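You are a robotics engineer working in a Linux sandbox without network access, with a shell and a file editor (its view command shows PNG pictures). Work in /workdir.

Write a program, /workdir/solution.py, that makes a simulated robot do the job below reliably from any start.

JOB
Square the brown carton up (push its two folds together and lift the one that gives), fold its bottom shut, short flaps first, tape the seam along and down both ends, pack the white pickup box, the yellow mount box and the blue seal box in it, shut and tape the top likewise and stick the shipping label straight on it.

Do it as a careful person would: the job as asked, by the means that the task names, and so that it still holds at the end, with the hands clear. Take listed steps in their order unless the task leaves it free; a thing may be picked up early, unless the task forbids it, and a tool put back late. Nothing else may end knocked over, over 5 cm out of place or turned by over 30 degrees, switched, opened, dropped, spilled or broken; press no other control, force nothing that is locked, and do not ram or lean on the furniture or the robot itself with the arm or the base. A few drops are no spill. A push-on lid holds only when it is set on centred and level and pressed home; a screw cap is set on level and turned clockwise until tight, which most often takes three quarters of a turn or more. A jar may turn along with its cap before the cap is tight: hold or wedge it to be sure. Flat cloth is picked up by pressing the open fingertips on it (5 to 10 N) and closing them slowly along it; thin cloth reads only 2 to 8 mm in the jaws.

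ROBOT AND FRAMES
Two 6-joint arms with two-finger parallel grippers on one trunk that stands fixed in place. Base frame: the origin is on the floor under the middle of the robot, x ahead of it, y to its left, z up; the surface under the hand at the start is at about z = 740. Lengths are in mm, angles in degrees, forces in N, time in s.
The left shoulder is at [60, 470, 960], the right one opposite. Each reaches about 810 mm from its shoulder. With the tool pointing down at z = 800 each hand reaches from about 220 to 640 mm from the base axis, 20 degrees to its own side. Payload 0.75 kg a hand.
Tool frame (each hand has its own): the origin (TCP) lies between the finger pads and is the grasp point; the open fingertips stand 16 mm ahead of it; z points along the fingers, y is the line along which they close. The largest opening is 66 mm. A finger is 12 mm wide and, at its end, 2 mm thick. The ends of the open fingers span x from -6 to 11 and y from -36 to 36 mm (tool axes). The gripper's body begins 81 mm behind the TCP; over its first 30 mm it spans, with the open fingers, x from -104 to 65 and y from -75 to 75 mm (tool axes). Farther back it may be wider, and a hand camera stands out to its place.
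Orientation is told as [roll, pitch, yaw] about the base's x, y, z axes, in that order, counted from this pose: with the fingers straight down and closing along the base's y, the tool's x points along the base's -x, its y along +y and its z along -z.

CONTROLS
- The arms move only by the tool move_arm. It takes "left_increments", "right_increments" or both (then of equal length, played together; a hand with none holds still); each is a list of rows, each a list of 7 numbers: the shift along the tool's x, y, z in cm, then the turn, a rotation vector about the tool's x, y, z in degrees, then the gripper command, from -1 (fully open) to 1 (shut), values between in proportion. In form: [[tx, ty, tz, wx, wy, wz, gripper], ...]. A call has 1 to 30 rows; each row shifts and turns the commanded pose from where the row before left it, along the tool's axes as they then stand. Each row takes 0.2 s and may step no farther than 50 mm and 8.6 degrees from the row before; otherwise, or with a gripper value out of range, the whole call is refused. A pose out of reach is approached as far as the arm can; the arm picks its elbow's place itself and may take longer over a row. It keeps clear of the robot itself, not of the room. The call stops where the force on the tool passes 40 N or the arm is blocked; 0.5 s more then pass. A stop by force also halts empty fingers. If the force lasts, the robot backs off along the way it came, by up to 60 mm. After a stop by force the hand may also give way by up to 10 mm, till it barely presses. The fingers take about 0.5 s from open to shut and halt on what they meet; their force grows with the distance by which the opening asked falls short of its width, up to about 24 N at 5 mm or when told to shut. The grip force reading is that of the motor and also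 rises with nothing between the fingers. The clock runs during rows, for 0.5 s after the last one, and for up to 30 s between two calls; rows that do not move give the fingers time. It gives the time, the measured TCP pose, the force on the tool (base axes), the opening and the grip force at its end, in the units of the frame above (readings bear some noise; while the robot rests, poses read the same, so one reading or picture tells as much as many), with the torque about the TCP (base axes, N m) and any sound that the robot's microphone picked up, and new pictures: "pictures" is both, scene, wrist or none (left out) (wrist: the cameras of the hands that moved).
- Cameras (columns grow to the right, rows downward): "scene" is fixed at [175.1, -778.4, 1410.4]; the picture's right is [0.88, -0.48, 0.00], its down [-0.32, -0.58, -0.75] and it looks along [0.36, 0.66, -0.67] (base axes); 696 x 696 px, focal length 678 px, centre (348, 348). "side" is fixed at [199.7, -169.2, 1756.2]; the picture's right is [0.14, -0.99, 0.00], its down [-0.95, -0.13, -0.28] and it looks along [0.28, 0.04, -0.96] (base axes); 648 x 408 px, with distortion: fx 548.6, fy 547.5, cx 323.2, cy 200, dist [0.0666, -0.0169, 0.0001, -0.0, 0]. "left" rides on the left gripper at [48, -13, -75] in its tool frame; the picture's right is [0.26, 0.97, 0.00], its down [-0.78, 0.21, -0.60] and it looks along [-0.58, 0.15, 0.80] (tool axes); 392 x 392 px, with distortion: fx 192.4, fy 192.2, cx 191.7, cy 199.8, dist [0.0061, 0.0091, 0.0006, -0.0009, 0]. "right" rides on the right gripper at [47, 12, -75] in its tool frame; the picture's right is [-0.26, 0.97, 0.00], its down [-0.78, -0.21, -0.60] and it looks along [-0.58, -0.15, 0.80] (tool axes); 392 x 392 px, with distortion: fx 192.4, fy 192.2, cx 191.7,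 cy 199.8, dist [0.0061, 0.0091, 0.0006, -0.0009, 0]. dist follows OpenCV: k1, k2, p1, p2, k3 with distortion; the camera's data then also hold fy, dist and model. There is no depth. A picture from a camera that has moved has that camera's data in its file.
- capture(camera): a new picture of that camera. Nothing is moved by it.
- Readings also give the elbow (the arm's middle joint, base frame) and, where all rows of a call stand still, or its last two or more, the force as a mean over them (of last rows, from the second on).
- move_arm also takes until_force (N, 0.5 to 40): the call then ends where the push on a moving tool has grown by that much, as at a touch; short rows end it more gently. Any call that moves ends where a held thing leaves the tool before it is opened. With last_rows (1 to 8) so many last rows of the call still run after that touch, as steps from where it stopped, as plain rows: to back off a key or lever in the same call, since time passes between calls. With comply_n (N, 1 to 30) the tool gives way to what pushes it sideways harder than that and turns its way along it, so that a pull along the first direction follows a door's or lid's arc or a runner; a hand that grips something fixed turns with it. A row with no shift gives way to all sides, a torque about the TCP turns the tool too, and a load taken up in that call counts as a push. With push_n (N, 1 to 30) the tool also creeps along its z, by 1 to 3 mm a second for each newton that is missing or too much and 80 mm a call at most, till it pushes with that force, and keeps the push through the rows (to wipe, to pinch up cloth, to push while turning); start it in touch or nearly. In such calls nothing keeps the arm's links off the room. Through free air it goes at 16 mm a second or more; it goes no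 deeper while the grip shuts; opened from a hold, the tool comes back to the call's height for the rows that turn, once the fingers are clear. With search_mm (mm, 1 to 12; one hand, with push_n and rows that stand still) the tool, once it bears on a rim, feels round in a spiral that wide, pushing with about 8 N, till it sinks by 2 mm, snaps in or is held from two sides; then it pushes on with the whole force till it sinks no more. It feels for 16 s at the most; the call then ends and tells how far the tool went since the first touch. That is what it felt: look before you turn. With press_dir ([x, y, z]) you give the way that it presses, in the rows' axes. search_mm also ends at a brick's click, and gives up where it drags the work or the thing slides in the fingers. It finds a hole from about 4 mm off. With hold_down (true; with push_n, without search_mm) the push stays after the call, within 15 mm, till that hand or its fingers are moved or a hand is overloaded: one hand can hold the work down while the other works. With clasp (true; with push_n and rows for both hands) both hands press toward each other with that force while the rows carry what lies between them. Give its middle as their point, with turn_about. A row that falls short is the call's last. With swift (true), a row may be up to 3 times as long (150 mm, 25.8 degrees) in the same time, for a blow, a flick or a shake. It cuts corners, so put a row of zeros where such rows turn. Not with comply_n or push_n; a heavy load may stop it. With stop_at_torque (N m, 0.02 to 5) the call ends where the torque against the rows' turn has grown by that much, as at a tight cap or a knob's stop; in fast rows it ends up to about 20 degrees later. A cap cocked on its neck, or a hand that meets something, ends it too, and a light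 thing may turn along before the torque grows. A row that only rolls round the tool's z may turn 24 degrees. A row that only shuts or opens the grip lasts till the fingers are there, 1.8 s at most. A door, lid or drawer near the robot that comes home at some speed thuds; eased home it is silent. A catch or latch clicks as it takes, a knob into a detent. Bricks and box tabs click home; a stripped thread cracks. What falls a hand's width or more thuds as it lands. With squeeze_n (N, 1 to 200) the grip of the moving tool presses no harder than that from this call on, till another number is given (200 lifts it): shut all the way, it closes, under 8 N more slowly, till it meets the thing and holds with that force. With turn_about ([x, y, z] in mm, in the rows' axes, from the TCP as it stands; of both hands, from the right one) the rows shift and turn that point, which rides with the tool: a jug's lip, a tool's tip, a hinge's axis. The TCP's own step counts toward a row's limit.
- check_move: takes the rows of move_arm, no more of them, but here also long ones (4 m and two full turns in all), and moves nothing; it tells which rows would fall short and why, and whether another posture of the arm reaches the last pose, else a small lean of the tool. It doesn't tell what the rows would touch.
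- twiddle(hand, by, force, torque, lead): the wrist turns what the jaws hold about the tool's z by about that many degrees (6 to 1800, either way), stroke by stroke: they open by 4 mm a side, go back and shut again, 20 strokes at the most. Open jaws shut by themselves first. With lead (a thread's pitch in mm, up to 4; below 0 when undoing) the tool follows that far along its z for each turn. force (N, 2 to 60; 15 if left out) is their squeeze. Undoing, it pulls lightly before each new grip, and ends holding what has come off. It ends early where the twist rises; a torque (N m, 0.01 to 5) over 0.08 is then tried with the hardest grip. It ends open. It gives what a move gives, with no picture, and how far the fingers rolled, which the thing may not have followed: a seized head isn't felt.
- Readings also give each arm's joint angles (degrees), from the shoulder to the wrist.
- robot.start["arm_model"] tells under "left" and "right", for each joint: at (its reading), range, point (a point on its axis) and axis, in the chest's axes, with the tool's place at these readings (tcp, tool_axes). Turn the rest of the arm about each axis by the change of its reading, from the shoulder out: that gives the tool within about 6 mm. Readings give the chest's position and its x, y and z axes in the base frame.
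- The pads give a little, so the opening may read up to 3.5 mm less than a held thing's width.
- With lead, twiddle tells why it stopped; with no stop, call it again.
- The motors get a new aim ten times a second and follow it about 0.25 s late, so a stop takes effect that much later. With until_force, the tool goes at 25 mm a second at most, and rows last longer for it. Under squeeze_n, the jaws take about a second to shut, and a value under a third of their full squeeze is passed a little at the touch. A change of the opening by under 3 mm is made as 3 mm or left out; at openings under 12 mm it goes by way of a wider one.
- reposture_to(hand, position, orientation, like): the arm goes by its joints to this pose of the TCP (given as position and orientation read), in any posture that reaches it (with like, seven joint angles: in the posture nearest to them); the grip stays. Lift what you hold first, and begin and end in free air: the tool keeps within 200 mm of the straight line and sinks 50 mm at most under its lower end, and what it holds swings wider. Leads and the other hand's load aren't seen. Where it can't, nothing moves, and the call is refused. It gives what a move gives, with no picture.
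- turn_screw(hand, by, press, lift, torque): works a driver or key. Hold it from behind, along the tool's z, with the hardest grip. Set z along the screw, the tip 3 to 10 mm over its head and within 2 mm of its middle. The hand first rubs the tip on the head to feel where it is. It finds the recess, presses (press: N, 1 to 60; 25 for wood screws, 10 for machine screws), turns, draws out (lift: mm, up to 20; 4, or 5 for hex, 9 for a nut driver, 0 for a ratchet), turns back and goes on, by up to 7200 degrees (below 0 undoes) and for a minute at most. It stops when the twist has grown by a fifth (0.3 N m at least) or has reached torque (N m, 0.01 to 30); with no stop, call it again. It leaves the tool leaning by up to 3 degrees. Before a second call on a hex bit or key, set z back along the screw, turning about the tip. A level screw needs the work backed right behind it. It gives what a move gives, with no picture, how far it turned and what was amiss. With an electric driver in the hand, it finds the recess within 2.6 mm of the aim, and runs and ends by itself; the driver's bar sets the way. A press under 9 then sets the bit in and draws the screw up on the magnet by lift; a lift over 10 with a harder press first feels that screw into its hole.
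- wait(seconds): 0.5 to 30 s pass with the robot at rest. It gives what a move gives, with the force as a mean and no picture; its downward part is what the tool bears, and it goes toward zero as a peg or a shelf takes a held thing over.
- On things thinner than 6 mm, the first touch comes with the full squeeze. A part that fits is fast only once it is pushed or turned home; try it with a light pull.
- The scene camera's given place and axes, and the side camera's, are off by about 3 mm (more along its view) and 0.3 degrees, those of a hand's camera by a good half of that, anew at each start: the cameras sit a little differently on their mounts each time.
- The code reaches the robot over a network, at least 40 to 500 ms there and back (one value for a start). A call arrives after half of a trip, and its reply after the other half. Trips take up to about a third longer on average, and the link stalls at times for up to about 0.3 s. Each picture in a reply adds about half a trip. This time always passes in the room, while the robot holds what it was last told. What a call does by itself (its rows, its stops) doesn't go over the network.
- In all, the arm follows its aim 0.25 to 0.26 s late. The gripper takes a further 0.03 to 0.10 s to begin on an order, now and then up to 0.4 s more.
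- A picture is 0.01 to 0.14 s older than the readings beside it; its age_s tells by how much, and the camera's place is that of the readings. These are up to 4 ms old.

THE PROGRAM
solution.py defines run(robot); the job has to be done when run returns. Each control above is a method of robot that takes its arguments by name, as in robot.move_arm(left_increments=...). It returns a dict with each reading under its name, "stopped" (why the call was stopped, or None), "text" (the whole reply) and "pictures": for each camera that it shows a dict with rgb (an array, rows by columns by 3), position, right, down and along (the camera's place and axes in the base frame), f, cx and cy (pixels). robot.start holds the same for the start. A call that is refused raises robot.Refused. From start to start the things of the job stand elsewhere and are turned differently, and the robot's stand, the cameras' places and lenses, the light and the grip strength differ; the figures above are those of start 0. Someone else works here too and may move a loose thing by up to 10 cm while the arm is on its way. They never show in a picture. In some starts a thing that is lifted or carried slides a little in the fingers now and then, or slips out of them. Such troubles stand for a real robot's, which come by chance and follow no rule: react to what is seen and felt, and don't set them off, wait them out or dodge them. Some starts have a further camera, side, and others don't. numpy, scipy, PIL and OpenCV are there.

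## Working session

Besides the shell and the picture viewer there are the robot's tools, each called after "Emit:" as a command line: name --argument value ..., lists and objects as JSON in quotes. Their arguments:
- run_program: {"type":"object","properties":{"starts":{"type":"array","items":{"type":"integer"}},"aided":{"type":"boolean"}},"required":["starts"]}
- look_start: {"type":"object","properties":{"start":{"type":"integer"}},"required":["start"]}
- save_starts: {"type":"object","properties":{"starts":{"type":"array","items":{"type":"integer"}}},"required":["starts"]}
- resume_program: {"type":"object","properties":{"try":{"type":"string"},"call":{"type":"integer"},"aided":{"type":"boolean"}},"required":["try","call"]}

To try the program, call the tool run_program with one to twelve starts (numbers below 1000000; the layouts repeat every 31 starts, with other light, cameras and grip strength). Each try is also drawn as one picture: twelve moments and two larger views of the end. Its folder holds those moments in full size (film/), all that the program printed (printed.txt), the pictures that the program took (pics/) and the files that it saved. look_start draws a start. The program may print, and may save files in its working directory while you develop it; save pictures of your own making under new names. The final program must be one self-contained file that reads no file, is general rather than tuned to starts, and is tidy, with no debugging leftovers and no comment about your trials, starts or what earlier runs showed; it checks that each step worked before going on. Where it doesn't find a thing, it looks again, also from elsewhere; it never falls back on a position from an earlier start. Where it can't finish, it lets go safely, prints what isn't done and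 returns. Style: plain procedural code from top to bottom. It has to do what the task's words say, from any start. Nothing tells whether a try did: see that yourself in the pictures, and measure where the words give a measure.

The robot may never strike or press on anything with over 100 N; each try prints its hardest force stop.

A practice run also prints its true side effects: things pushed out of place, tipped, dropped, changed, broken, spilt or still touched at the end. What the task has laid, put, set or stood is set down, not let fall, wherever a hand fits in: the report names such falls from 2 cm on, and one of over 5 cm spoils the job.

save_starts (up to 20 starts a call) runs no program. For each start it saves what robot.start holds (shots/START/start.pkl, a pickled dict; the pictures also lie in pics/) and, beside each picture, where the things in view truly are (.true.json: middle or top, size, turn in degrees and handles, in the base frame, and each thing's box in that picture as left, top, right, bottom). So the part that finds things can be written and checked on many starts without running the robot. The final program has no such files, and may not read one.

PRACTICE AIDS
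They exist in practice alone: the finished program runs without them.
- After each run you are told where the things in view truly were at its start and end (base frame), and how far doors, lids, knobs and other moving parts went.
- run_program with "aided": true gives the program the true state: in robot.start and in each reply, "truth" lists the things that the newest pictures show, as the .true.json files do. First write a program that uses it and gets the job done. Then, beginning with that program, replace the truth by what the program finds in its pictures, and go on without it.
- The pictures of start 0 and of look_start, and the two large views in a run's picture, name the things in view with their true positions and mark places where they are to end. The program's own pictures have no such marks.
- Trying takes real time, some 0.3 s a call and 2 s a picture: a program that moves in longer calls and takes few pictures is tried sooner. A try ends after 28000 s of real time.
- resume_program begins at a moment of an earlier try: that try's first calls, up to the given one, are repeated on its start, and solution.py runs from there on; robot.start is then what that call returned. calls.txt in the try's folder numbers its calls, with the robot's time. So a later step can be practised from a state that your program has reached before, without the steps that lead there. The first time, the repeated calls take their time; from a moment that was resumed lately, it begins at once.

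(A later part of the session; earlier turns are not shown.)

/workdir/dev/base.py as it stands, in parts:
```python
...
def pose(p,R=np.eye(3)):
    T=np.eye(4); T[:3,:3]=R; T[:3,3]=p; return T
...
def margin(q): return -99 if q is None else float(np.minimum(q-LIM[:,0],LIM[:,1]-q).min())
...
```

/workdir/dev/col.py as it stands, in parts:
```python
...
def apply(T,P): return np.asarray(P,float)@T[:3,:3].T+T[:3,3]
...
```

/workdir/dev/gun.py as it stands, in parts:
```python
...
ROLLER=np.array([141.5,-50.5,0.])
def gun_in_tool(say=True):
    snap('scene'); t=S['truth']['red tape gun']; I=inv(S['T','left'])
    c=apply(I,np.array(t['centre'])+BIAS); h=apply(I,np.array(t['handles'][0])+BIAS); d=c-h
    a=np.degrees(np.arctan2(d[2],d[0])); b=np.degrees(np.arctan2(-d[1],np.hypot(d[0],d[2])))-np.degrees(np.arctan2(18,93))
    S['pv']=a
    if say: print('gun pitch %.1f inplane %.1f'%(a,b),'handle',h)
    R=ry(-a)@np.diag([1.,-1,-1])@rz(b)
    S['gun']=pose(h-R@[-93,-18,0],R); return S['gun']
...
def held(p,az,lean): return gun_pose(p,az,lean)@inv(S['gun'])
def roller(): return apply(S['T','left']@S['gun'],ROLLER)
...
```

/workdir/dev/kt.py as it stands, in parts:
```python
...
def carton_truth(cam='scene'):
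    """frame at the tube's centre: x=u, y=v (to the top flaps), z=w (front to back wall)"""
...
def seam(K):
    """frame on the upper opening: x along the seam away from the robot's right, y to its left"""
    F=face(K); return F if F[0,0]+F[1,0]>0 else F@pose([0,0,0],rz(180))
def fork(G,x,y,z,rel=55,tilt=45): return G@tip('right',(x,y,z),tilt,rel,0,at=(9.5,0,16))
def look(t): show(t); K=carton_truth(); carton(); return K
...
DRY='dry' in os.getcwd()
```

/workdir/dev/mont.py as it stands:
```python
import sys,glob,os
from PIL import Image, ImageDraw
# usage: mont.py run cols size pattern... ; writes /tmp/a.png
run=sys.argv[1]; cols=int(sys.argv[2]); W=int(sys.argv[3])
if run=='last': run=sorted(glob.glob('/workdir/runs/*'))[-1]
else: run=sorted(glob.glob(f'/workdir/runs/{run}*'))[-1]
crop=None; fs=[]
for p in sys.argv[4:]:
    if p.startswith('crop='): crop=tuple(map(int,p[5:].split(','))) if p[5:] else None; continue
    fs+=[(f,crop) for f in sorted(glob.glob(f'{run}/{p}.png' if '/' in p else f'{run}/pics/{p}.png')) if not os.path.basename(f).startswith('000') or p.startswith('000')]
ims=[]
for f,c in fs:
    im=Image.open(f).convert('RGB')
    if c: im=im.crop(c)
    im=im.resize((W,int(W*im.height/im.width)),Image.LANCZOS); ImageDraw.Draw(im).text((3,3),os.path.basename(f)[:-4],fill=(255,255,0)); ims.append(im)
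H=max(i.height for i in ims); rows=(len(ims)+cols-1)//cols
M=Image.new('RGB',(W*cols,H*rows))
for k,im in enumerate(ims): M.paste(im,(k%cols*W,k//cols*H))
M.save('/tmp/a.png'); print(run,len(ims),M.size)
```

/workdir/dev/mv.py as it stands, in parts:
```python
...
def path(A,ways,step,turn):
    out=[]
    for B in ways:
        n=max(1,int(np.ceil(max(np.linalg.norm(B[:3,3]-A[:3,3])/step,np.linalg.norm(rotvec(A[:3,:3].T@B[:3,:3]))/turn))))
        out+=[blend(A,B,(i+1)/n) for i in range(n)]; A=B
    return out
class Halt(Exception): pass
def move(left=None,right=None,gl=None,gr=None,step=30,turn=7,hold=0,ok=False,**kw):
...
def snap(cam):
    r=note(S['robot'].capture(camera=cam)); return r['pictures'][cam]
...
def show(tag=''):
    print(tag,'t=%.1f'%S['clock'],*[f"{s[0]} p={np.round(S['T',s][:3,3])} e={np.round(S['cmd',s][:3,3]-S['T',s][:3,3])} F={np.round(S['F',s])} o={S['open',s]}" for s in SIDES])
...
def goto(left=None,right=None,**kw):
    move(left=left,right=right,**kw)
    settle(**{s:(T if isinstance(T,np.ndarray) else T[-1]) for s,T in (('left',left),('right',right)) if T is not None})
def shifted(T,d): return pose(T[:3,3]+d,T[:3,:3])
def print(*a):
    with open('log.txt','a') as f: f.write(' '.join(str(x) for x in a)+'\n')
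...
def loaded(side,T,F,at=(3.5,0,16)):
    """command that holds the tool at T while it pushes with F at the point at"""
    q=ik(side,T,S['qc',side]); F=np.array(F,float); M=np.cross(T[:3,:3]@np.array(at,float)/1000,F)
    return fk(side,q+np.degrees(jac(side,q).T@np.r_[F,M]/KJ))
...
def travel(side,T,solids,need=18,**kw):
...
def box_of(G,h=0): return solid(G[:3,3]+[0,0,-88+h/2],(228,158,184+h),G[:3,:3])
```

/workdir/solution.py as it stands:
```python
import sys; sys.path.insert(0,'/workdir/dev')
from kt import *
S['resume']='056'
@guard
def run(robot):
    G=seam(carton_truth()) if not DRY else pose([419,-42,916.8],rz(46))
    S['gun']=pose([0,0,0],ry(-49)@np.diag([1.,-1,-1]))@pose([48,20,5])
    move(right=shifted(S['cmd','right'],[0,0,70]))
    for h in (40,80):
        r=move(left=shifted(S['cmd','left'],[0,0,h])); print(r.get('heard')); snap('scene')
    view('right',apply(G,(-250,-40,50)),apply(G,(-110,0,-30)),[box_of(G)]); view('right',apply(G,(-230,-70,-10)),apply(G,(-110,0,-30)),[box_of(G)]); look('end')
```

View /tmp/a.png

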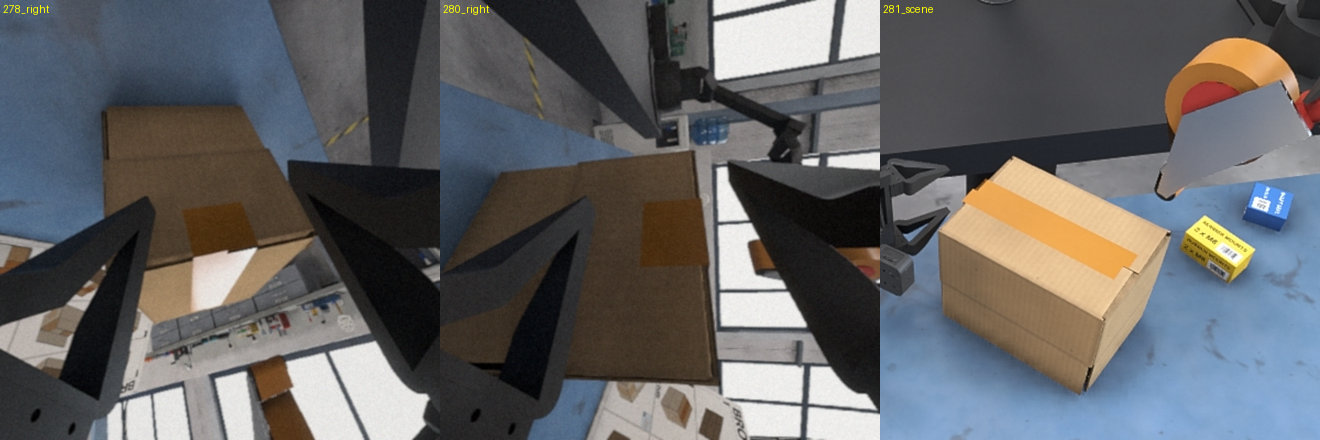

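```bash
cd /workdir
for r in 036 037; do tail -n +4 runs/${r}_start10/solution.py | cut -c1-220; cut -c1-170 runs/${r}_start10/log.txt | head -14; done
```

```text
@guard
def run(robot):
    K=carton_truth()
    K=tip_over(K,-1,125.5,to=(400,-30),look=True)
    carton()
K [ 397.2 -119.1  818.5] u [0.04, -1.0, -0.0] v [1.0, 0.04, -0.0] res 0.4 theta 85.0
near t=110.3 l p=[387.  31. 824.] e=[ 1. -4.  2.] F=[-4.  5.  5.] o=65.8 r p=[ 399. -268.  822.] e=[-1. -4. -3.] F=[-4.  0.  2.] o=65.9
clasp t=113.5 l p=[386.  11. 821.] e=[-19. -19.   9.] F=[-2. 11.  3.] o=65.8 r p=[ 396. -244.  824.] e=[-11.  15.   1.] F=[ -5. -10.   2.] o=65.9
K [ 396.2 -116.1  818.6] u [0.04, -1.0, -0.0] v [1.0, 0.04, -0.0] res 0.5 theta 89.0
turned t=116.0 l p=[383.   9. 903.] e=[-16. -17.  21.] F=[ 4.  2. -9.] o=65.9 r p=[ 395. -242.  916.] e=[-9. 12.  5.] F=[ 3. -8. -6.] o=65.9
K [ 394.8 -119.6  818.3] u [0.02, -1.0, -0.0] v [1.0, 0.02, -0.0] res 0.5 theta 93.9
turned t=117.4 l p=[374.  20. 906.] e=[ -4. -10.  19.] F=[ 2. -0. -8.] o=65.9 r p=[ 390. -218.  922.] e=[-2.  7.  1.] F=[-6. -4. -2.] o=65.9
K [ 385.8 -116.9  825.8] u [0.03, -1.0, -0.08] v [1.0, 0.03, 0.0] res 0.5 theta 107.5
turned t=118.6 l p=[372.  32. 917.] e=[ 1. -4.  9.] F=[-3.  2. -2.] o=65.8 r p=[ 390. -194.  928.] e=[ 1.  1. -3.] F=[-9. -2.  1.] o=65.9
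K [ 384.6 -138.7  818.5] u [0.04, -1.0, -0.0] v [1.0, 0.04, 0.0] res 0.4 theta 85.4
turned t=119.9 l p=[377.  47. 924.] e=[ 1. -2.  2.] F=[-8.  5.  2.] o=65.8 r p=[ 392. -175.  928.] e=[ 0.  1. -3.] F=[-8. -3.  0.] o=65.9
K [ 384.6 -139.2  818.5] u [0.04, -1.0, -0.0] v [1.0, 0.04, 0.0] res 0.4 theta 85.0
turned t=121.1 l p=[379.  64. 923.] e=[ 2. -1.  2.] F=[-9.  6.  1.] o=65.8 r p=[ 394. -157.  927.] e=[ 1.  1. -2.] F=[-10.  -3.   2.] o=65.9
K [ 384.6 -139.2  818.5] u [0.04, -1.0, -0.0] v [1.0, 0.04, 0.0] res 0.4 theta 85.0
@guard
def run(robot):
    K=carton_truth(); F=level(K)
    def P(dz,out,N=0): return {s:loaded(s,clasp_pose(s,shifted(F,[0,0,dz]),0,out,cone=30),-SG[s]*N*F[:3,0],at=(-2.5,0,16)) for s in SIDES}
    jmove(**{s:shifted(T,[0,0,90]) for s,T in P(0,45).items()},gl=0,gr=0); goto(**P(0,22)); show('near')
    for N in (10,20):
        move(**P(0,0),step=8,ok=True); move(**P(0,0,N),step=5,ok=True); show('clasp'); carton_truth()
        for dz in (12,22,32,50,0):
            move(**P(dz,0,N),step=4,ok=True); show(dz); carton_truth()
K [ 397.2 -119.1  818.5] u [0.04, -1.0, -0.0] v [1.0, 0.04, -0.0] res 0.4 theta 85.0
near t=110.5 l p=[390.  32. 824.] e=[ 1. -3.  2.] F=[-5.  4.  4.] o=33.0 r p=[ 405. -269.  824.] e=[-4. -4. -5.] F=[ 4. -0.  2.] o=33.0
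clasp t=113.6 l p=[374.  -3. 824.] e=[-1. -5.  6.] F=[-2.  3.  1.] o=33.0 r p=[ 394. -230.  827.] e=[-1.  1. -1.] F=[-6. -2.  3.] o=33.0
K [ 402.  -124.5  845. ] u [0.07, -0.96, 0.28] v [1.0, 0.07, -0.0] res 0.5 theta 54.0
12 t=115.0 l p=[373.  -2. 826.] e=[ 0. -6. 16.] F=[ 2. -2. -7.] o=33.0 r p=[ 394. -230.  833.] e=[-2.  0.  5.] F=[ 3. -1. -8.] o=33.0
K [ 400.8 -123.1  846. ] u [0.06, -0.96, 0.29] v [1.0, 0.06, 0.0] res 0.5 theta 53.5
22 t=116.3 l p=[374.  -3. 839.] e=[-1. -4. 13.] F=[ 8. -6. -8.] o=33.0 r p=[ 395. -230.  844.] e=[-3.  0.  4.] F=[ 7.  1. -9.] o=33.0
K [ 401.3 -119.6  848. ] u [0.06, -0.95, 0.31] v [1.0, 0.07, 0.0] res 0.5 theta 53.5
32 t=117.5 l p=[374.  -3. 849.] e=[-1. -4. 13.] F=[ 7. -6. -7.] o=33.0 r p=[ 395. -229.  855.] e=[-3. -0.  3.] F=[ 7.  2. -8.] o=33.0
K [ 401.3 -116.2  848.8] u [0.07, -0.95, 0.31] v [1.0, 0.07, 0.0] res 0.5 theta 53.5
50 t=119.2 l p=[373.  -2. 864.] e=[-0. -5. 15.] F=[ 3. -2. -6.] o=33.0 r p=[ 394. -230.  872.] e=[-2.  0.  4.] F=[ 9.  1. -8.] o=33.0
K [ 401.  -110.8  848.5] u [0.07, -0.95, 0.31] v [1.0, 0.07, -0.0] res 0.5 theta 53.5
0 t=122.4 l p=[376.  -4. 831.] e=[-3. -3. -1.] F=[-4.  5.  5.] o=33.0 r p=[ 393. -229.  829.] e=[-0. -0. -3.] F=[-8. -3.  4.] o=33.0
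K [ 401.7 -121.4  835.5] u [0.07, -0.97, 0.23] v [1.0, 0.07, -0.0] res 0.5 theta 49.3
```

```bash
cd /workdir; cat > dev/tp.py <<'E'
from kt import *
GRIP=pose([0,0,0],ry(-40)@np.diag([1.,-1,-1]))@pose([48,20,5])
def true_roller(G):
    keep=S['gun']; gun_in_tool(False); p=apply(inv(G),roller()); S['gun']=keep; return p
def tape(G):
    az=np.degrees(np.arctan2(G[1,0],G[0,0])); lag=np.array([0,0,16.]); heard=[]
    def H(p,lean,F): return loaded('left',held(apply(G,np.array(p,float)+lag),az,lean),G[:3,:3]@np.array(F,float),at=apply(S['gun'],ROLLER))
    def roll(p,lean,F=(0,0,0),free=(1,1,1),until=None,tag='',step=10,tries=4):
        for k in range(tries):
            r=move(left=H(p,lean,F),step=step,turn=4); at=np.array(p,float) if DRY else apply(inv(G),roller()); heard.append(r.get('heard',''))
            lag[:]+=.8*np.clip(p-at,-15,15)*free
            if not DRY: print(tag,at,'true',true_roller(G),'pv %.1f'%S['pv'],'lag',lag,'t=%.1f'%S['clock'],heard[-1])
            if DRY or until is None or until(at): return at
        print('NOT REACHED',tag); raise Halt()
    travel('left',H((-165,110,10),0,(0,0,0)),[box_of(G)])
    roll((-160,0,-10),0,tag='over',step=20)
    roll((-140,0,-52),0,until=lambda p:abs(p[1])<3 and abs(p[2]+52)<5,tag='beside',step=15,tries=5)
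    x0=roll((-125.5,0,-52),0,(5,0,0),(0,1,1),tag='touch')[0]
    roll((x0,0,-30),0,(5,0,0),(0,1,1),tag='wall')
    roll((x0,0,-8),0,(5,0,0),(0,1,1),until=lambda p:p[2]>-14,tag='wall')
    roll((x0,0,16),0,(1.5,0,0),(0,1,1),until=lambda p:p[2]>12 or p[0]>x0+12,tag='edge',step=6)
    roll((x0+24,0,18),0,(0,0,0),(1,1,0),until=lambda p:p[0]>x0+18,tag='onto',step=6); lag[2]=8
    z0=roll((x0+30,0,15.5),0,(1,0,-12),(1,1,0),until=lambda p:p[0]>x0+22,tag='press')[2]
    move(right=shifted(S['cmd','right'],[0,0,50])); move(right=shifted(S['cmd','right'],G[:3,:3]@[-90,-110,30]))
    for x,lean in ((90,20),(150,40),(205,55)): roll((x0+x,0,z0),lean,(2,0,-12),(.5,.5,0),tag='top')
    move(right=fork(G,-50,-10,50,20,40)); goto(right=fork(G,-50,-10,20,20,40)); move(right=loaded('right',fork(G,-50,-10,3.5,20,40),[0,0,-18]),step=8)
    x1=x0+251
    roll((x1-18,0,z0),65,(2,0,-8),(1,1,0),until=lambda p:p[0]>x1-26,tag='top')
    roll((x1+3,0,z0-8),65,(1,0,0),(1,1,1),until=lambda p:p[0]>x1-3 and p[2]<z0-4,tag='edge',step=6); lag[0]=0
    roll((x1,0,z0-25),65,(-2,0,0),(0,1,1),until=lambda p:p[2]<z0-18,tag='down',step=6)
    roll((x1,0,z0-45),65,(-5,0,0),(0,1,1),tag='wall')
    roll((x1,0,z0-67),65,(-5,0,0),(0,1,1),until=lambda p:p[2]<z0-62,tag='wall'); snap('scene')
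    roll((x1,0,z0-67),35,(-5,0,0),(0,1,1),tag='cut'); snap('scene')
    roll((x1+35,0,z0-67),35,tag='off'); roll((x1+60,0,z0+30),35,tag='up',step=20)
    move(right=shifted(S['cmd','right'],[0,0,70]))
E
cat > solution.py <<'E'
import sys; sys.path.insert(0,'/workdir/dev')
from tp import *
S['resume']='050'
@guard
def run(robot):
    G=seam(carton_truth()) if not DRY else pose([380,-2,916.8],rz(45))
    def gun():
        if not DRY: gun_in_tool()
    Gn=pose(np.array([549.,230,769])+BIAS,rz(-78)); T=Gn@inv(GRIP)
    move(left=shifted(S['cmd','left'],[0,80,40]),gl=-1); travel('left',shifted(T,[0,0,90]),[box_of(G)]); goto(left=shifted(T,[0,0,40])); goto(left=T,step=12)
    move(gl=1,hold=3,squeeze_n=12); move(left=shifted(T,[0,0,90]),step=10); gun(); move(gl=1,hold=4,squeeze_n=200); S['gun']=pose([0,0,0],ry(-9))@GRIP
    move(left=shifted(T,[-60,0,300]),step=20); gun(); snap('left')
    tape(G)
    travel('left',shifted(T,[0,0,110]),[box_of(G)]); goto(left=shifted(T,[0,0,60])); move(left=T,step=8); show('down'); gun(); move(gl=-1,hold=3); move(left=shifted(T,[0,0,120])); look('end')
E
python3 dev/dry.py 050 227.5; grep tight /tmp/dry/log.txt
```

```text
DRY ERROR [('run', 13), ('tape', 16), ('roll', 10), ('H', 7), ('loaded', 151), ('jac', 35), ('chain', 26)] TypeError("'NoneType' object is not subscriptable")
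```

```bash
cd /workdir; python3 - <<'E'
import sys; sys.path.insert(0,'dev')
from tp import *
def wr(T): return np.linalg.norm(T[:3,3]-HAND*T[:3,2]-SH['left'])
for pv in (40,49):
  S['gun']=pose([0,0,0],ry(-(pv-40)))@GRIP
  for c,az in (((380,-2),45),((370,30),45),((350,40),45),((370,30),55),((350,40),55),((350,60),60)):
    G=pose([*c,916.8],rz(az)); out=[]
    for p,l in (((-160,0,10),0),((-140,0,-30),0),((-125,0,40),0),((0,0,25),25),((108,0,25),60),((128,0,-30),65),((180,0,60),35)):
        T=held(apply(G,p),az,l); q=ik('left',T); out.append('%.0f/%s'%(wr(T),'-' if q is None else '%.0f'%margin(q)))
    T=fork(G,55,0,3); sys.stdout.write(f'{pv} {c} {az} {out} right {np.linalg.norm(T[:3,3]-HAND*T[:3,2]-SH["right"]):.0f}\n')
E
```

```text
40 (380, -2) 45 ['583/36', '554/41', '581/40', '500/60', '515/42', '515/33', '556/46'] right 542
40 (370, 30) 45 ['554/46', '524/49', '554/50', '476/66', '500/45', '501/35', '542/51'] right 557
40 (350, 40) 45 ['543/49', '513/52', '542/53', '459/70', '480/49', '480/39', '524/55'] right 551
40 (370, 30) 55 ['590/33', '559/40', '585/39', '463/69', '437/57', '430/47', '489/64'] right 578
40 (350, 40) 55 ['579/38', '548/43', '573/43', '446/73', '417/61', '410/51', '472/68'] right 572
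40 (350, 60) 60 ['580/37', '547/43', '572/44', '431/76', '385/65', '374/56', '445/72'] right 597
49 (380, -2) 45 ['609/-', '580/35', '609/-', '529/55', '546/36', '546/27', '588/38'] right 542
49 (370, 30) 45 ['581/40', '551/45', '582/42', '506/61', '532/39', '532/30', '573/43'] right 557
49 (350, 40) 45 ['570/44', '539/48', '570/47', '489/65', '512/44', '512/34', '555/47'] right 551
49 (370, 30) 55 ['615/-', '584/34', '610/-', '491/65', '467/53', '461/44', '520/57'] right 578
49 (350, 40) 55 ['604/20', '571/38', '599/27', '474/69', '448/57', '441/47', '503/58'] right 572
49 (350, 60) 60 ['603/20', '570/39', '597/29', '458/73', '415/59', '405/53', '476/60'] right 597
```

```bash
cd /workdir; sed -i "s/move(gl=1,hold=3,squeeze_n=12); move(left=shifted(T,\[0,0,90\]),step=10); gun(); move(gl=1,hold=4,squeeze_n=200); S\['gun'\]=pose(\[0,0,0\],ry(-9))@GRIP/move(gl=1,hold=3); move(left=shifted(T,[0,0,60]),step=10); S['gun']=GRIP/" solution.py; python3 dev/dry.py 050 227.5; grep tight /tmp/dry/log.txt
```

```text
line [12] platform 256 arms 21 gun 999
line [13] platform 285 arms 16 gun 999
DRY ok 93 s
```

Emit:
resume_program --try "050_start10" --call 152 --aided true

```text
start 10: the program ran to its end; ended at 320 s after 78 calls; force stops 0; side effects: pack carton back bottom is still touched; picture: runs/058_start10/film.png
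truly, at the start (base frame, mm): white pickup box middle [309.0, -508.0, 757.0], turned -71.0 degrees; brown carton inside top [344.0, -109.0, 818.0], turned -87.0 degrees; yellow mount box middle [366.0, 218.0, 760.0], turned 34.0 degrees; blue seal box middle [341.0, 96.0, 755.0], turned -35.0 degrees; shipping label middle [568.0, -398.0, 815.0], turned -95.0 degrees; brown carton left bottom flap middle [302.0, -76.0, 748.0], turned to 0.0 degrees (shut 90.0, open 0.0); brown carton left wall middle [387.0, -72.0, 748.0], turned to 2.0 degrees (shut 90.0, open 0.0); brown carton front bottom flap middle [300.0, -111.0, 742.0], turned to 0.0 degrees (shut 90.0, open 0.0); brown carton left top flap middle [471.0, -67.0, 748.0], turned to 0.0 degrees (shut 90.0, open 0.0); brown carton front top flap middle [477.0, -102.0, 742.0], turned to 0.0 degrees (shut 90.0, open 0.0); brown carton back wall middle [396.0, -256.0, 751.0], turned to 178.0 degrees (shut 90.0, open 0.0); brown carton back bottom flap middle [307.0, -261.0, 751.0], turned to 0.0 degrees (shut 90.0, open 0.0); brown carton back top flap middle [484.0, -252.0, 751.0], turned to 0.0 degrees (shut 90.0, open 0.0); label feeder middle [594.0, -400.0, 777.0], turned -95.0 degrees; red tape gun middle [549.0, 230.0, 769.0], turned -78.0 degrees
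truly, at the end (base frame, mm): brown carton middle [315.0, 68.0, 866.0], turned -143.0 degrees; white pickup box middle [309.0, -508.0, 757.0], turned -71.0 degrees; brown carton inside top [361.0, 6.0, 911.0], turned -143.0 degrees; yellow mount box middle [366.0, 218.0, 760.0], turned 34.0 degrees; blue seal box middle [297.0, 326.0, 755.0], turned -35.0 degrees; shipping label middle [568.0, -398.0, 815.0], turned -95.0 degrees; brown carton back bottom flap middle [382.0, -32.0, 935.0], turned to 62.5 degrees (shut 90.0, open 0.0); brown carton right bottom flap middle [300.0, -41.0, 914.0], turned to 89.0 degrees (shut 90.0, open 0.0); brown carton front bottom flap middle [333.0, 43.0, 940.0], turned to 53.0 degrees (shut 90.0, open 0.0); brown carton back wall middle [402.0, -59.0, 866.0], turned to 92.4 degrees (shut 90.0, open 0.0); red tape gun middle [550.0, 228.0, 769.0], turned -80.0 degrees; brown carton right wall middle [269.0, -63.0, 866.0], turned to 87.6 degrees (shut 90.0, open 0.0); brown carton left bottom flap middle [417.0, 50.0, 914.0], turned to 88.7 degrees (shut 90.0, open 0.0); brown carton left wall middle [448.0, 71.0, 866.0], turned to 87.6 degrees (shut 90.0, open 0.0); brown carton back top flap middle [403.0, -60.0, 778.0], turned to -1.5 degrees (shut 90.0, open 0.0); brown carton left top flap middle [448.0, 71.0, 782.0], turned to 1.3 degrees (shut 90.0, open 0.0)
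truly, parts that move: brown carton left bottom flap turns from 90 (shut) to 0 (open) degrees: 0 at the start, 0 to 90 on the way, 88.7 at the end; brown carton left wall turns from 90 (shut) to 0 (open) degrees: 2 at the start, 2 to 88 on the way, 87.6 at the end; brown carton front bottom flap turns from 90 (shut) to 0 (open) degrees: 0 at the start, 0 to 90.3 on the way, 53 at the end; brown carton left top flap turns from 90 (shut) to 0 (open) degrees: 0 at the start, 0 to 1.3 on the way, 1.3 at the end; brown carton front top flap turns from 90 (shut) to 0 (open) degrees: 0 at the start, 0 to 11.7 on the way, 2.2 at the end; brown carton back wall turns from 90 (shut) to 0 (open) degrees: 178 at the start, 92 to 178 on the way, 92.4 at the end; brown carton back bottom flap turns from 90 (shut) to 0 (open) degrees: 0 at the start, 0 to 90.3 on the way, 62.5 at the end; brown carton back top flap turns from 90 (shut) to 0 (open) degrees: 0 at the start, -2.7 to 2 on the way, -1.5 at the end
```

```bash
cd /workdir; dev/l 200; python3 dev/mont.py last 3 440 crop=300,150,696,546 $(ls runs/058_start10/pics | grep scene.png | tail -9 | sed 's/.png//' | sed -n '2p;5p;9p')
```

```text
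/workdir/runs/058_start10
K [379.1  -2.3 866. ] u [-0.71, -0.71, -0.0] v [0.0, -0.0, -1.0] res 0.4 theta 87.5
gun pitch 40.3 inplane -1.5 handle [-31.5  -7.6 -37.4]
over [-153.9    5.6   -4.2] true [-148.2  -17.6   -4.9] pv 48.1 lag [-4.9 -4.5 11.4] t=261.4 
beside [-140.     4.3  -68.7] true [-134.3  -19.8  -71.1] pv 48.1 lag [-4.9 -7.9 23.4] t=262.9 
beside [-140.5    0.8  -54.6] true [-134.9  -22.4  -55.1] pv 48.0 lag [-4.4 -8.6 25.5] t=263.8 
touch [-125.5   -2.3  -51.9] true [-125.3  -28.1  -54.6] pv 48.3 lag [-4.4 -6.7 25.4] t=265.4 
wall [-123.    -0.4  -36.2] true [-125.6  -25.6  -39. ] pv 48.3 lag [-4.4 -6.4 30.4] t=266.7 
wall [-121.7   -3.1    4.8] true [-123.7  -28.1    4.3] pv 48.3 lag [-4.4 -3.8 20.1] t=268.0 
edge [-113.6   -3.1   18.8] true [-111.9  -27.3   16.3] pv 48.2 lag [-4.4 -1.3 17.9] t=269.7 
onto [-117.8    6.2   15.8] true [-117.   -20.1   12.8] pv 48.6 lag [ 7.6 -6.3 17.9] t=270.9 
onto [-105.2    0.2   18.8] true [-100.7  -27.3   15.9] pv 48.5 lag [10.5 -6.4 17.9] t=272.1 
press [-92.8  -4.4  17.4] true [-88.5 -27.9  15.8] pv 47.7 lag [ 8.3 -2.9  8. ] t=273.8 
top [-17.9  -5.1  17. ] true [-14.3 -29.8  16.1] pv 47.4 lag [ 2.3 -0.9  8. ] t=279.9 
top [40.9  2.1  8.3] true [ 32.3 -26.1  14.6] pv 47.9 lag [-3.7 -1.7  8. ] t=282.9 
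top [88.7  5.3  1.4] true [ 77.9 -24.6  13.3] pv 48.3 lag [-7.4 -3.8  8. ] t=285.6 
top [116.    2.7  -5.3] true [105.6 -19.2  11.3] pv 45.8 lag [-14.2  -6.    8. ] t=293.0 
edge [123.6  -3.    5.2] true [125.6 -23.3   2.2] pv 45.4 lag [-10.4  -3.6  11.4] t=294.2 
down [124.6  -1.   -5.7] true [126.8 -20.8  -9.9] pv 45.4 lag [ 0.  -2.8  9.8] t=295.5 
wall [123.4  -0.6 -22.5] true [127.4 -20.4 -28.9] pv 45.5 lag [ 0.  -2.3  5.7] t=296.8 
wall [123.3  -0.8 -48.6] true [126.7 -19.8 -54.9] pv 45.3 lag [ 0.  -1.7  4.8] t=298.0 
cut [124.3   0.1 -56.3] true [134.9 -22.4 -63.5] pv 46.4 lag [ 0.  -1.7 10.2] t=300.9 
off [160.9   3.5 -47.5] true [170.8 -18.1 -53. ] pv 45.9 lag [-0.3 -4.5  8.4] t=303.1 
up [186.9  -0.8  45.1] true [197.9 -21.9  37.9] pv 45.9 lag [-1.5 -3.9 10.2] t=304.8 
down t=316.2 l p=[516. 274. 764.] e=[2. 2. 0.] F=[-8.  3.  4.] o=21.8 r p=[345. -57. 970.] e=[-1.  2.  9.] F=[ 2.  2. -4.] o=65.9
gun pitch 40.7 inplane -2.0 handle [-29.2  -7.6 -34.2]
end t=319.4 l p=[515. 273. 871.] e=[ 3.  3. 13.] F=[ 1. -1. -7.] o=65.9 r p=[345. -57. 970.] e=[-1.  2.  9.] F=[ 1.  2. -2.] o=65.9
K [356.5   7.7 866.2] u [-0.8, -0.6, -0.0] v [0.0, -0.0, -1.0] res 0.4 theta 87.6
 carton [315.0, 68.0, 866.0] -143.0 90 bB=62.5 fB=53.0 lB=88.7 rB=89.0 bT=-1.5 lT=1.3 lW=87.6 rW=87.6 back [402.0, -59.0, 866.0]
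/workdir/runs/058_start10 3 (1320, 440)
```

View /tmp/a.png

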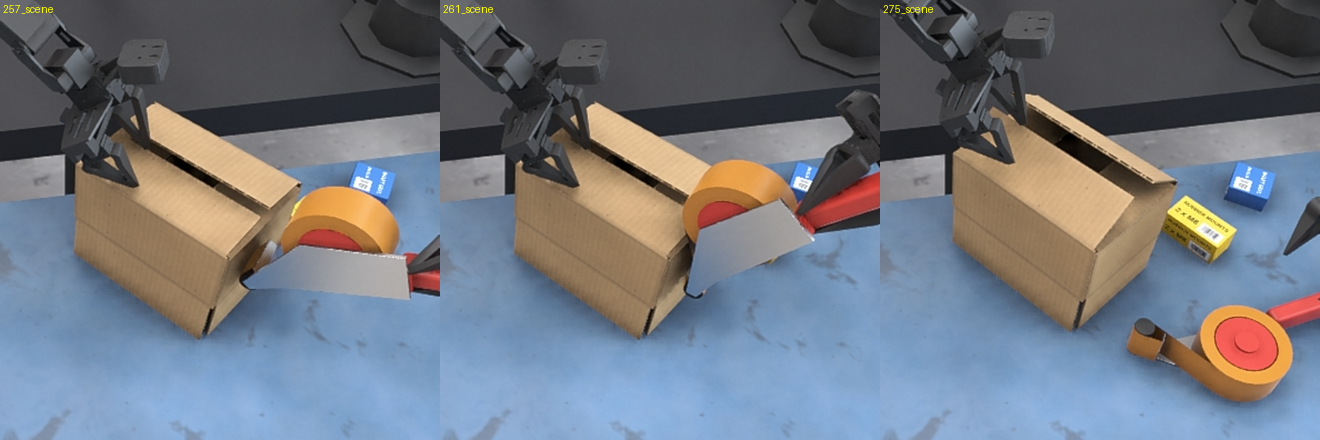

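```bash
cd /workdir
python3 - <<'E'
s=open('dev/tp.py').read()
s=s.replace("""    travel('left',H((-165,110,10),0,(0,0,0)),[box_of(G)])
""","""    S['gun']=pose([0,0,0],ry(7))@GRIP
    travel('left',H((-50,185,-30),0,(0,0,0)),[box_of(G)])
    roll((-50,175,-45),0,until=lambda p:abs(p[2]+45)<5,tag='aside')
    roll((-50,107,-45),0,until=lambda p:p[1]<109,tag='reset',step=6); snap('left')
    roll((-110,125,-45),0,tag='back'); roll((-160,115,-40),0,tag='round'); snap('left')
""").replace("roll((-160,0,-10),0,tag='over',step=20)","roll((-160,0,-30),0,tag='over',step=15)")
open('dev/tp.py','w').write(s)
E
python3 dev/dry.py 050 227.5; grep tight /tmp/dry/log.txt
```

```text
line [12] platform 256 arms 21 gun 999
DRY ok 102 s
```

Emit:
resume_program --try "050_start10" --call 152 --aided true

```text
start 10: the program ran to its end; ended at 329 s after 94 calls; force stops 0; side effects: none; picture: runs/059_start10/film.png
truly, at the start (base frame, mm): white pickup box middle [309.0, -508.0, 757.0], turned -71.0 degrees; brown carton inside top [344.0, -109.0, 818.0], turned -87.0 degrees; yellow mount box middle [366.0, 218.0, 760.0], turned 34.0 degrees; blue seal box middle [341.0, 96.0, 755.0], turned -35.0 degrees; shipping label middle [568.0, -398.0, 815.0], turned -95.0 degrees; brown carton left bottom flap middle [302.0, -76.0, 748.0], turned to 0.0 degrees (shut 90.0, open 0.0); brown carton left wall middle [387.0, -72.0, 748.0], turned to 2.0 degrees (shut 90.0, open 0.0); brown carton front bottom flap middle [300.0, -111.0, 742.0], turned to 0.0 degrees (shut 90.0, open 0.0); brown carton left top flap middle [471.0, -67.0, 748.0], turned to 0.0 degrees (shut 90.0, open 0.0); brown carton front top flap middle [477.0, -102.0, 742.0], turned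 to 0.0 degrees (shut 90.0, open 0.0); brown carton back wall middle [396.0, -256.0, 751.0], turned to 178.0 degrees (shut 90.0, open 0.0); brown carton back bottom flap middle [307.0, -261.0, 751.0], turned to 0.0 degrees (shut 90.0, open 0.0); brown carton back top flap middle [484.0, -252.0, 751.0], turned to 0.0 degrees (shut 90.0, open 0.0); label feeder middle [594.0, -400.0, 777.0], turned -95.0 degrees; red tape gun middle [549.0, 230.0, 769.0], turned -78.0 degrees
truly, at the end (base frame, mm): brown carton middle [329.0, 41.0, 866.0], turned -135.0 degrees; white pickup box middle [309.0, -508.0, 757.0], turned -71.0 degrees; brown carton inside top [384.0, -13.0, 911.0], turned -135.0 degrees; yellow mount box middle [366.0, 218.0, 760.0], turned 34.0 degrees; blue seal box middle [297.0, 326.0, 755.0], turned -35.0 degrees; shipping label middle [568.0, -398.0, 815.0], turned -95.0 degrees; brown carton right bottom flap middle [330.0, -69.0, 913.0], turned to 90.0 degrees (shut 90.0, open 0.0); brown carton back bottom flap middle [406.0, -45.0, 917.0], turned to 90.3 degrees (shut 90.0, open 0.0); brown carton front bottom flap middle [356.0, 14.0, 917.0], turned to 90.3 degrees (shut 90.0, open 0.0); brown carton right wall middle [302.0, -94.0, 866.0], turned to 87.4 degrees (shut 90.0, open 0.0); red tape gun middle [551.0, 229.0, 769.0], turned -79.0 degrees; brown carton back wall middle [433.0, -72.0, 866.0], turned to 92.6 degrees (shut 90.0, open 0.0); brown carton left bottom flap middle [432.0, 37.0, 913.0], turned to 90.0 degrees (shut 90.0, open 0.0); brown carton left wall middle [461.0, 63.0, 866.0], turned to 87.4 degrees (shut 90.0, open 0.0); brown carton back top flap middle [432.0, -72.0, 778.0], turned to 1.0 degrees (shut 90.0, open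 0.0); brown carton left top flap middle [460.0, 63.0, 782.0], turned to 1.3 degrees (shut 90.0, open 0.0)
truly, parts that move: brown carton left bottom flap turns from 90 (shut) to 0 (open) degrees: 0 at the start, 0 to 90 on the way, 90 at the end; brown carton left wall turns from 90 (shut) to 0 (open) degrees: 2 at the start, 2 to 87.5 on the way, 87.4 at the end; brown carton front bottom flap turns from 90 (shut) to 0 (open) degrees: 0 at the start, 0 to 90.3 on the way, 90.3 at the end; brown carton left top flap turns from 90 (shut) to 0 (open) degrees: 0 at the start, 0 to 1.3 on the way, 1.3 at the end; brown carton front top flap turns from 90 (shut) to 0 (open) degrees: 0 at the start, 0 to 0 on the way, 0 at the end; brown carton back wall turns from 90 (shut) to 0 (open) degrees: 178 at the start, 92.5 to 178 on the way, 92.6 at the end; brown carton back bottom flap turns from 90 (shut) to 0 (open) degrees: 0 at the start, 0 to 90.3 on the way, 90.3 at the end; brown carton back top flap turns from 90 (shut) to 0 (open) degrees: 0 at the start, -2 to 1.8 on the way, 1 at the end
```

```bash
cd /workdir; dev/l 200; python3 dev/mont.py last 3 440 crop=300,150,696,546 $(ls runs/059_start10/pics | grep scene.png | tail -9 | sed 's/.png//' | sed -n '2p;5p;9p')
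```

```text
/workdir/runs/059_start10
K [379.1  -2.3 866. ] u [-0.71, -0.71, -0.0] v [0.0, -0.0, -1.0] res 0.4 theta 87.5
gun pitch 40.3 inplane -1.5 handle [-31.5  -7.6 -37.4]
aside [-44.8 177.9 -31.3] true [-38.6 135.2 -23.8] pv 46.7 lag [-4.2 -2.3  5.1] t=259.5 
aside [-47.9 174.8 -41.9] true [-40.4 131.9 -34.2] pv 46.9 lag [-5.9 -2.1  2.6] t=260.6 
reset [-51.4 111.7 -49.8] true [-44.6 106.4 -44. ] pv 34.6 lag [-4.8 -5.9  6.4] t=263.7 
reset [-51.5 109.4 -47.9] true [-42.9 105.3 -41.7] pv 34.2 lag [-3.6 -7.8  8.7] t=264.6 
reset [-51.5 108.1 -46.1] true [-43.9 104.8 -40. ] pv 33.9 lag [-2.4 -8.7  9.5] t=265.4 
back [-104.2  121.   -43.4] true [-96.3 119.6 -37.4] pv 33.8 lag [-7.1 -5.5  8.3] t=267.6 
round [-159.1  113.5  -39.9] true [-150.8  113.6  -34.4] pv 33.5 lag [-7.8 -4.3  8.2] t=269.4 
over [-162.7    0.6  -31.5] true [-155.3    0.6  -26.4] pv 33.7 lag [-5.7 -4.8  9.4] t=271.8 
beside [-139.8    2.6  -69.5] true [-134.5    3.4  -64. ] pv 33.2 lag [-5.8 -6.8 21.4] t=273.0 
beside [-141.2    1.3  -59.6] true [-133.2    2.1  -54.3] pv 33.2 lag [-4.8 -7.9 27.4] t=273.9 
beside [-140.7    0.1  -53. ] true [-133.5    2.4  -47.6] pv 32.8 lag [-4.2 -7.9 28.2] t=274.7 
touch [-125.3   -2.5  -48.8] true [-125.8   -3.4  -45.3] pv 33.6 lag [-4.2 -5.9 25.6] t=276.4 rip
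wall [-123.2   -0.3  -34.2] true [-125.1    0.5  -31.2] pv 33.1 lag [-4.2 -5.6 29. ] t=277.4 rip
wall [-123.2   -2.5   -5.3] true [-124.4   -2.2   -2.3] pv 33.6 lag [-4.2 -3.6 26.9] t=278.7 rip
edge [-112.1   -3.5   24.5] true [-109.1   -6.6   28.3] pv 34.5 lag [-4.2 -0.8 20.1] t=280.5 rip
onto [-102.8    2.5   13.6] true [-101.7    0.9   16.7] pv 34.0 lag [-3.  -2.8 20.1] t=281.8 
press [-101.8    2.1   10. ] true [-95.2  -1.1  14.6] pv 34.3 lag [ 2.3 -4.5  8. ] t=283.4 
top [-21.5  -6.2  10.5] true [-15.8  -5.   14.8] pv 32.3 lag [-3.2 -2.   8. ] t=289.6 rip, rip
top [37.4 -0.3  3. ] true [33.5  2.  13.5] pv 31.6 lag [-8.3 -1.9  8. ] t=292.9 rip, rip
top [84.4  5.1 -5.9] true [76.3  6.  11.6] pv 31.8 lag [-10.1  -3.9   8. ] t=295.5 rip
top [110.7   1.8  -8.6] true [103.7   4.1  13.2] pv 31.2 lag [-12.5  -5.4   8. ] t=302.9 rip
edge [124.   -3.6  -3.8] true [132.2  -2.1  -5.8] pv 31.5 lag [-8.7 -2.5 12.7] t=304.4 
down [119.9  -1.3 -10.4] true [128.    2.3 -12.4] pv 31.0 lag [ 0.  -1.5  9. ] t=305.6 
wall [119.7  -0.9 -29. ] true [128.1   1.7 -32.8] pv 31.4 lag [ 0.  -0.8  4.2] t=306.9 rip
wall [119.6  -0.4 -55.7] true [128.3   2.3 -59. ] pv 31.4 lag [ 0.  -0.4  3.2] t=308.1 
cut [123.1  -0.5 -64.2] true [136.7   3.9 -65.1] pv 31.0 lag [0.  0.  8.9] t=310.9 
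off [162.2   3.5 -56.3] true [176.    5.2 -57.1] pv 31.6 lag [-1.2 -2.8  8.4] t=312.8 
up [188.1   0.6  39.1] true [202.9   2.2  37.9] pv 31.6 lag [-3.  -3.3  9.1] t=314.5 snap
down t=326.2 l p=[517. 275. 766.] e=[ 0.  1. -2.] F=[-8.  3.  3.] o=21.8 r p=[343. -56. 970.] e=[1. 1. 9.] F=[ 2.  3. -4.] o=65.9
gun pitch 41.5 inplane -1.8 handle [-28.8  -7.4 -34.8]
end t=329.4 l p=[517. 274. 874.] e=[ 1.  2. 10.] F=[ 4. -1. -6.] o=65.9 r p=[343. -56. 971.] e=[1. 1. 8.] F=[ 2.  2. -3.] o=65.9
K [379.3 -12.1 866.2] u [-0.71, -0.7, -0.0] v [0.0, 0.0, -1.0] res 0.5 theta 87.4
 carton [329.0, 41.0, 866.0] -135.0 90 bB=90.3 fB=90.3 lB=90.0 rB=90.0 bT=1.0 lT=1.3 lW=87.4 rW=87.4 back [433.0, -72.0, 866.0]
/workdir/runs/059_start10 3 (1320, 440)
```

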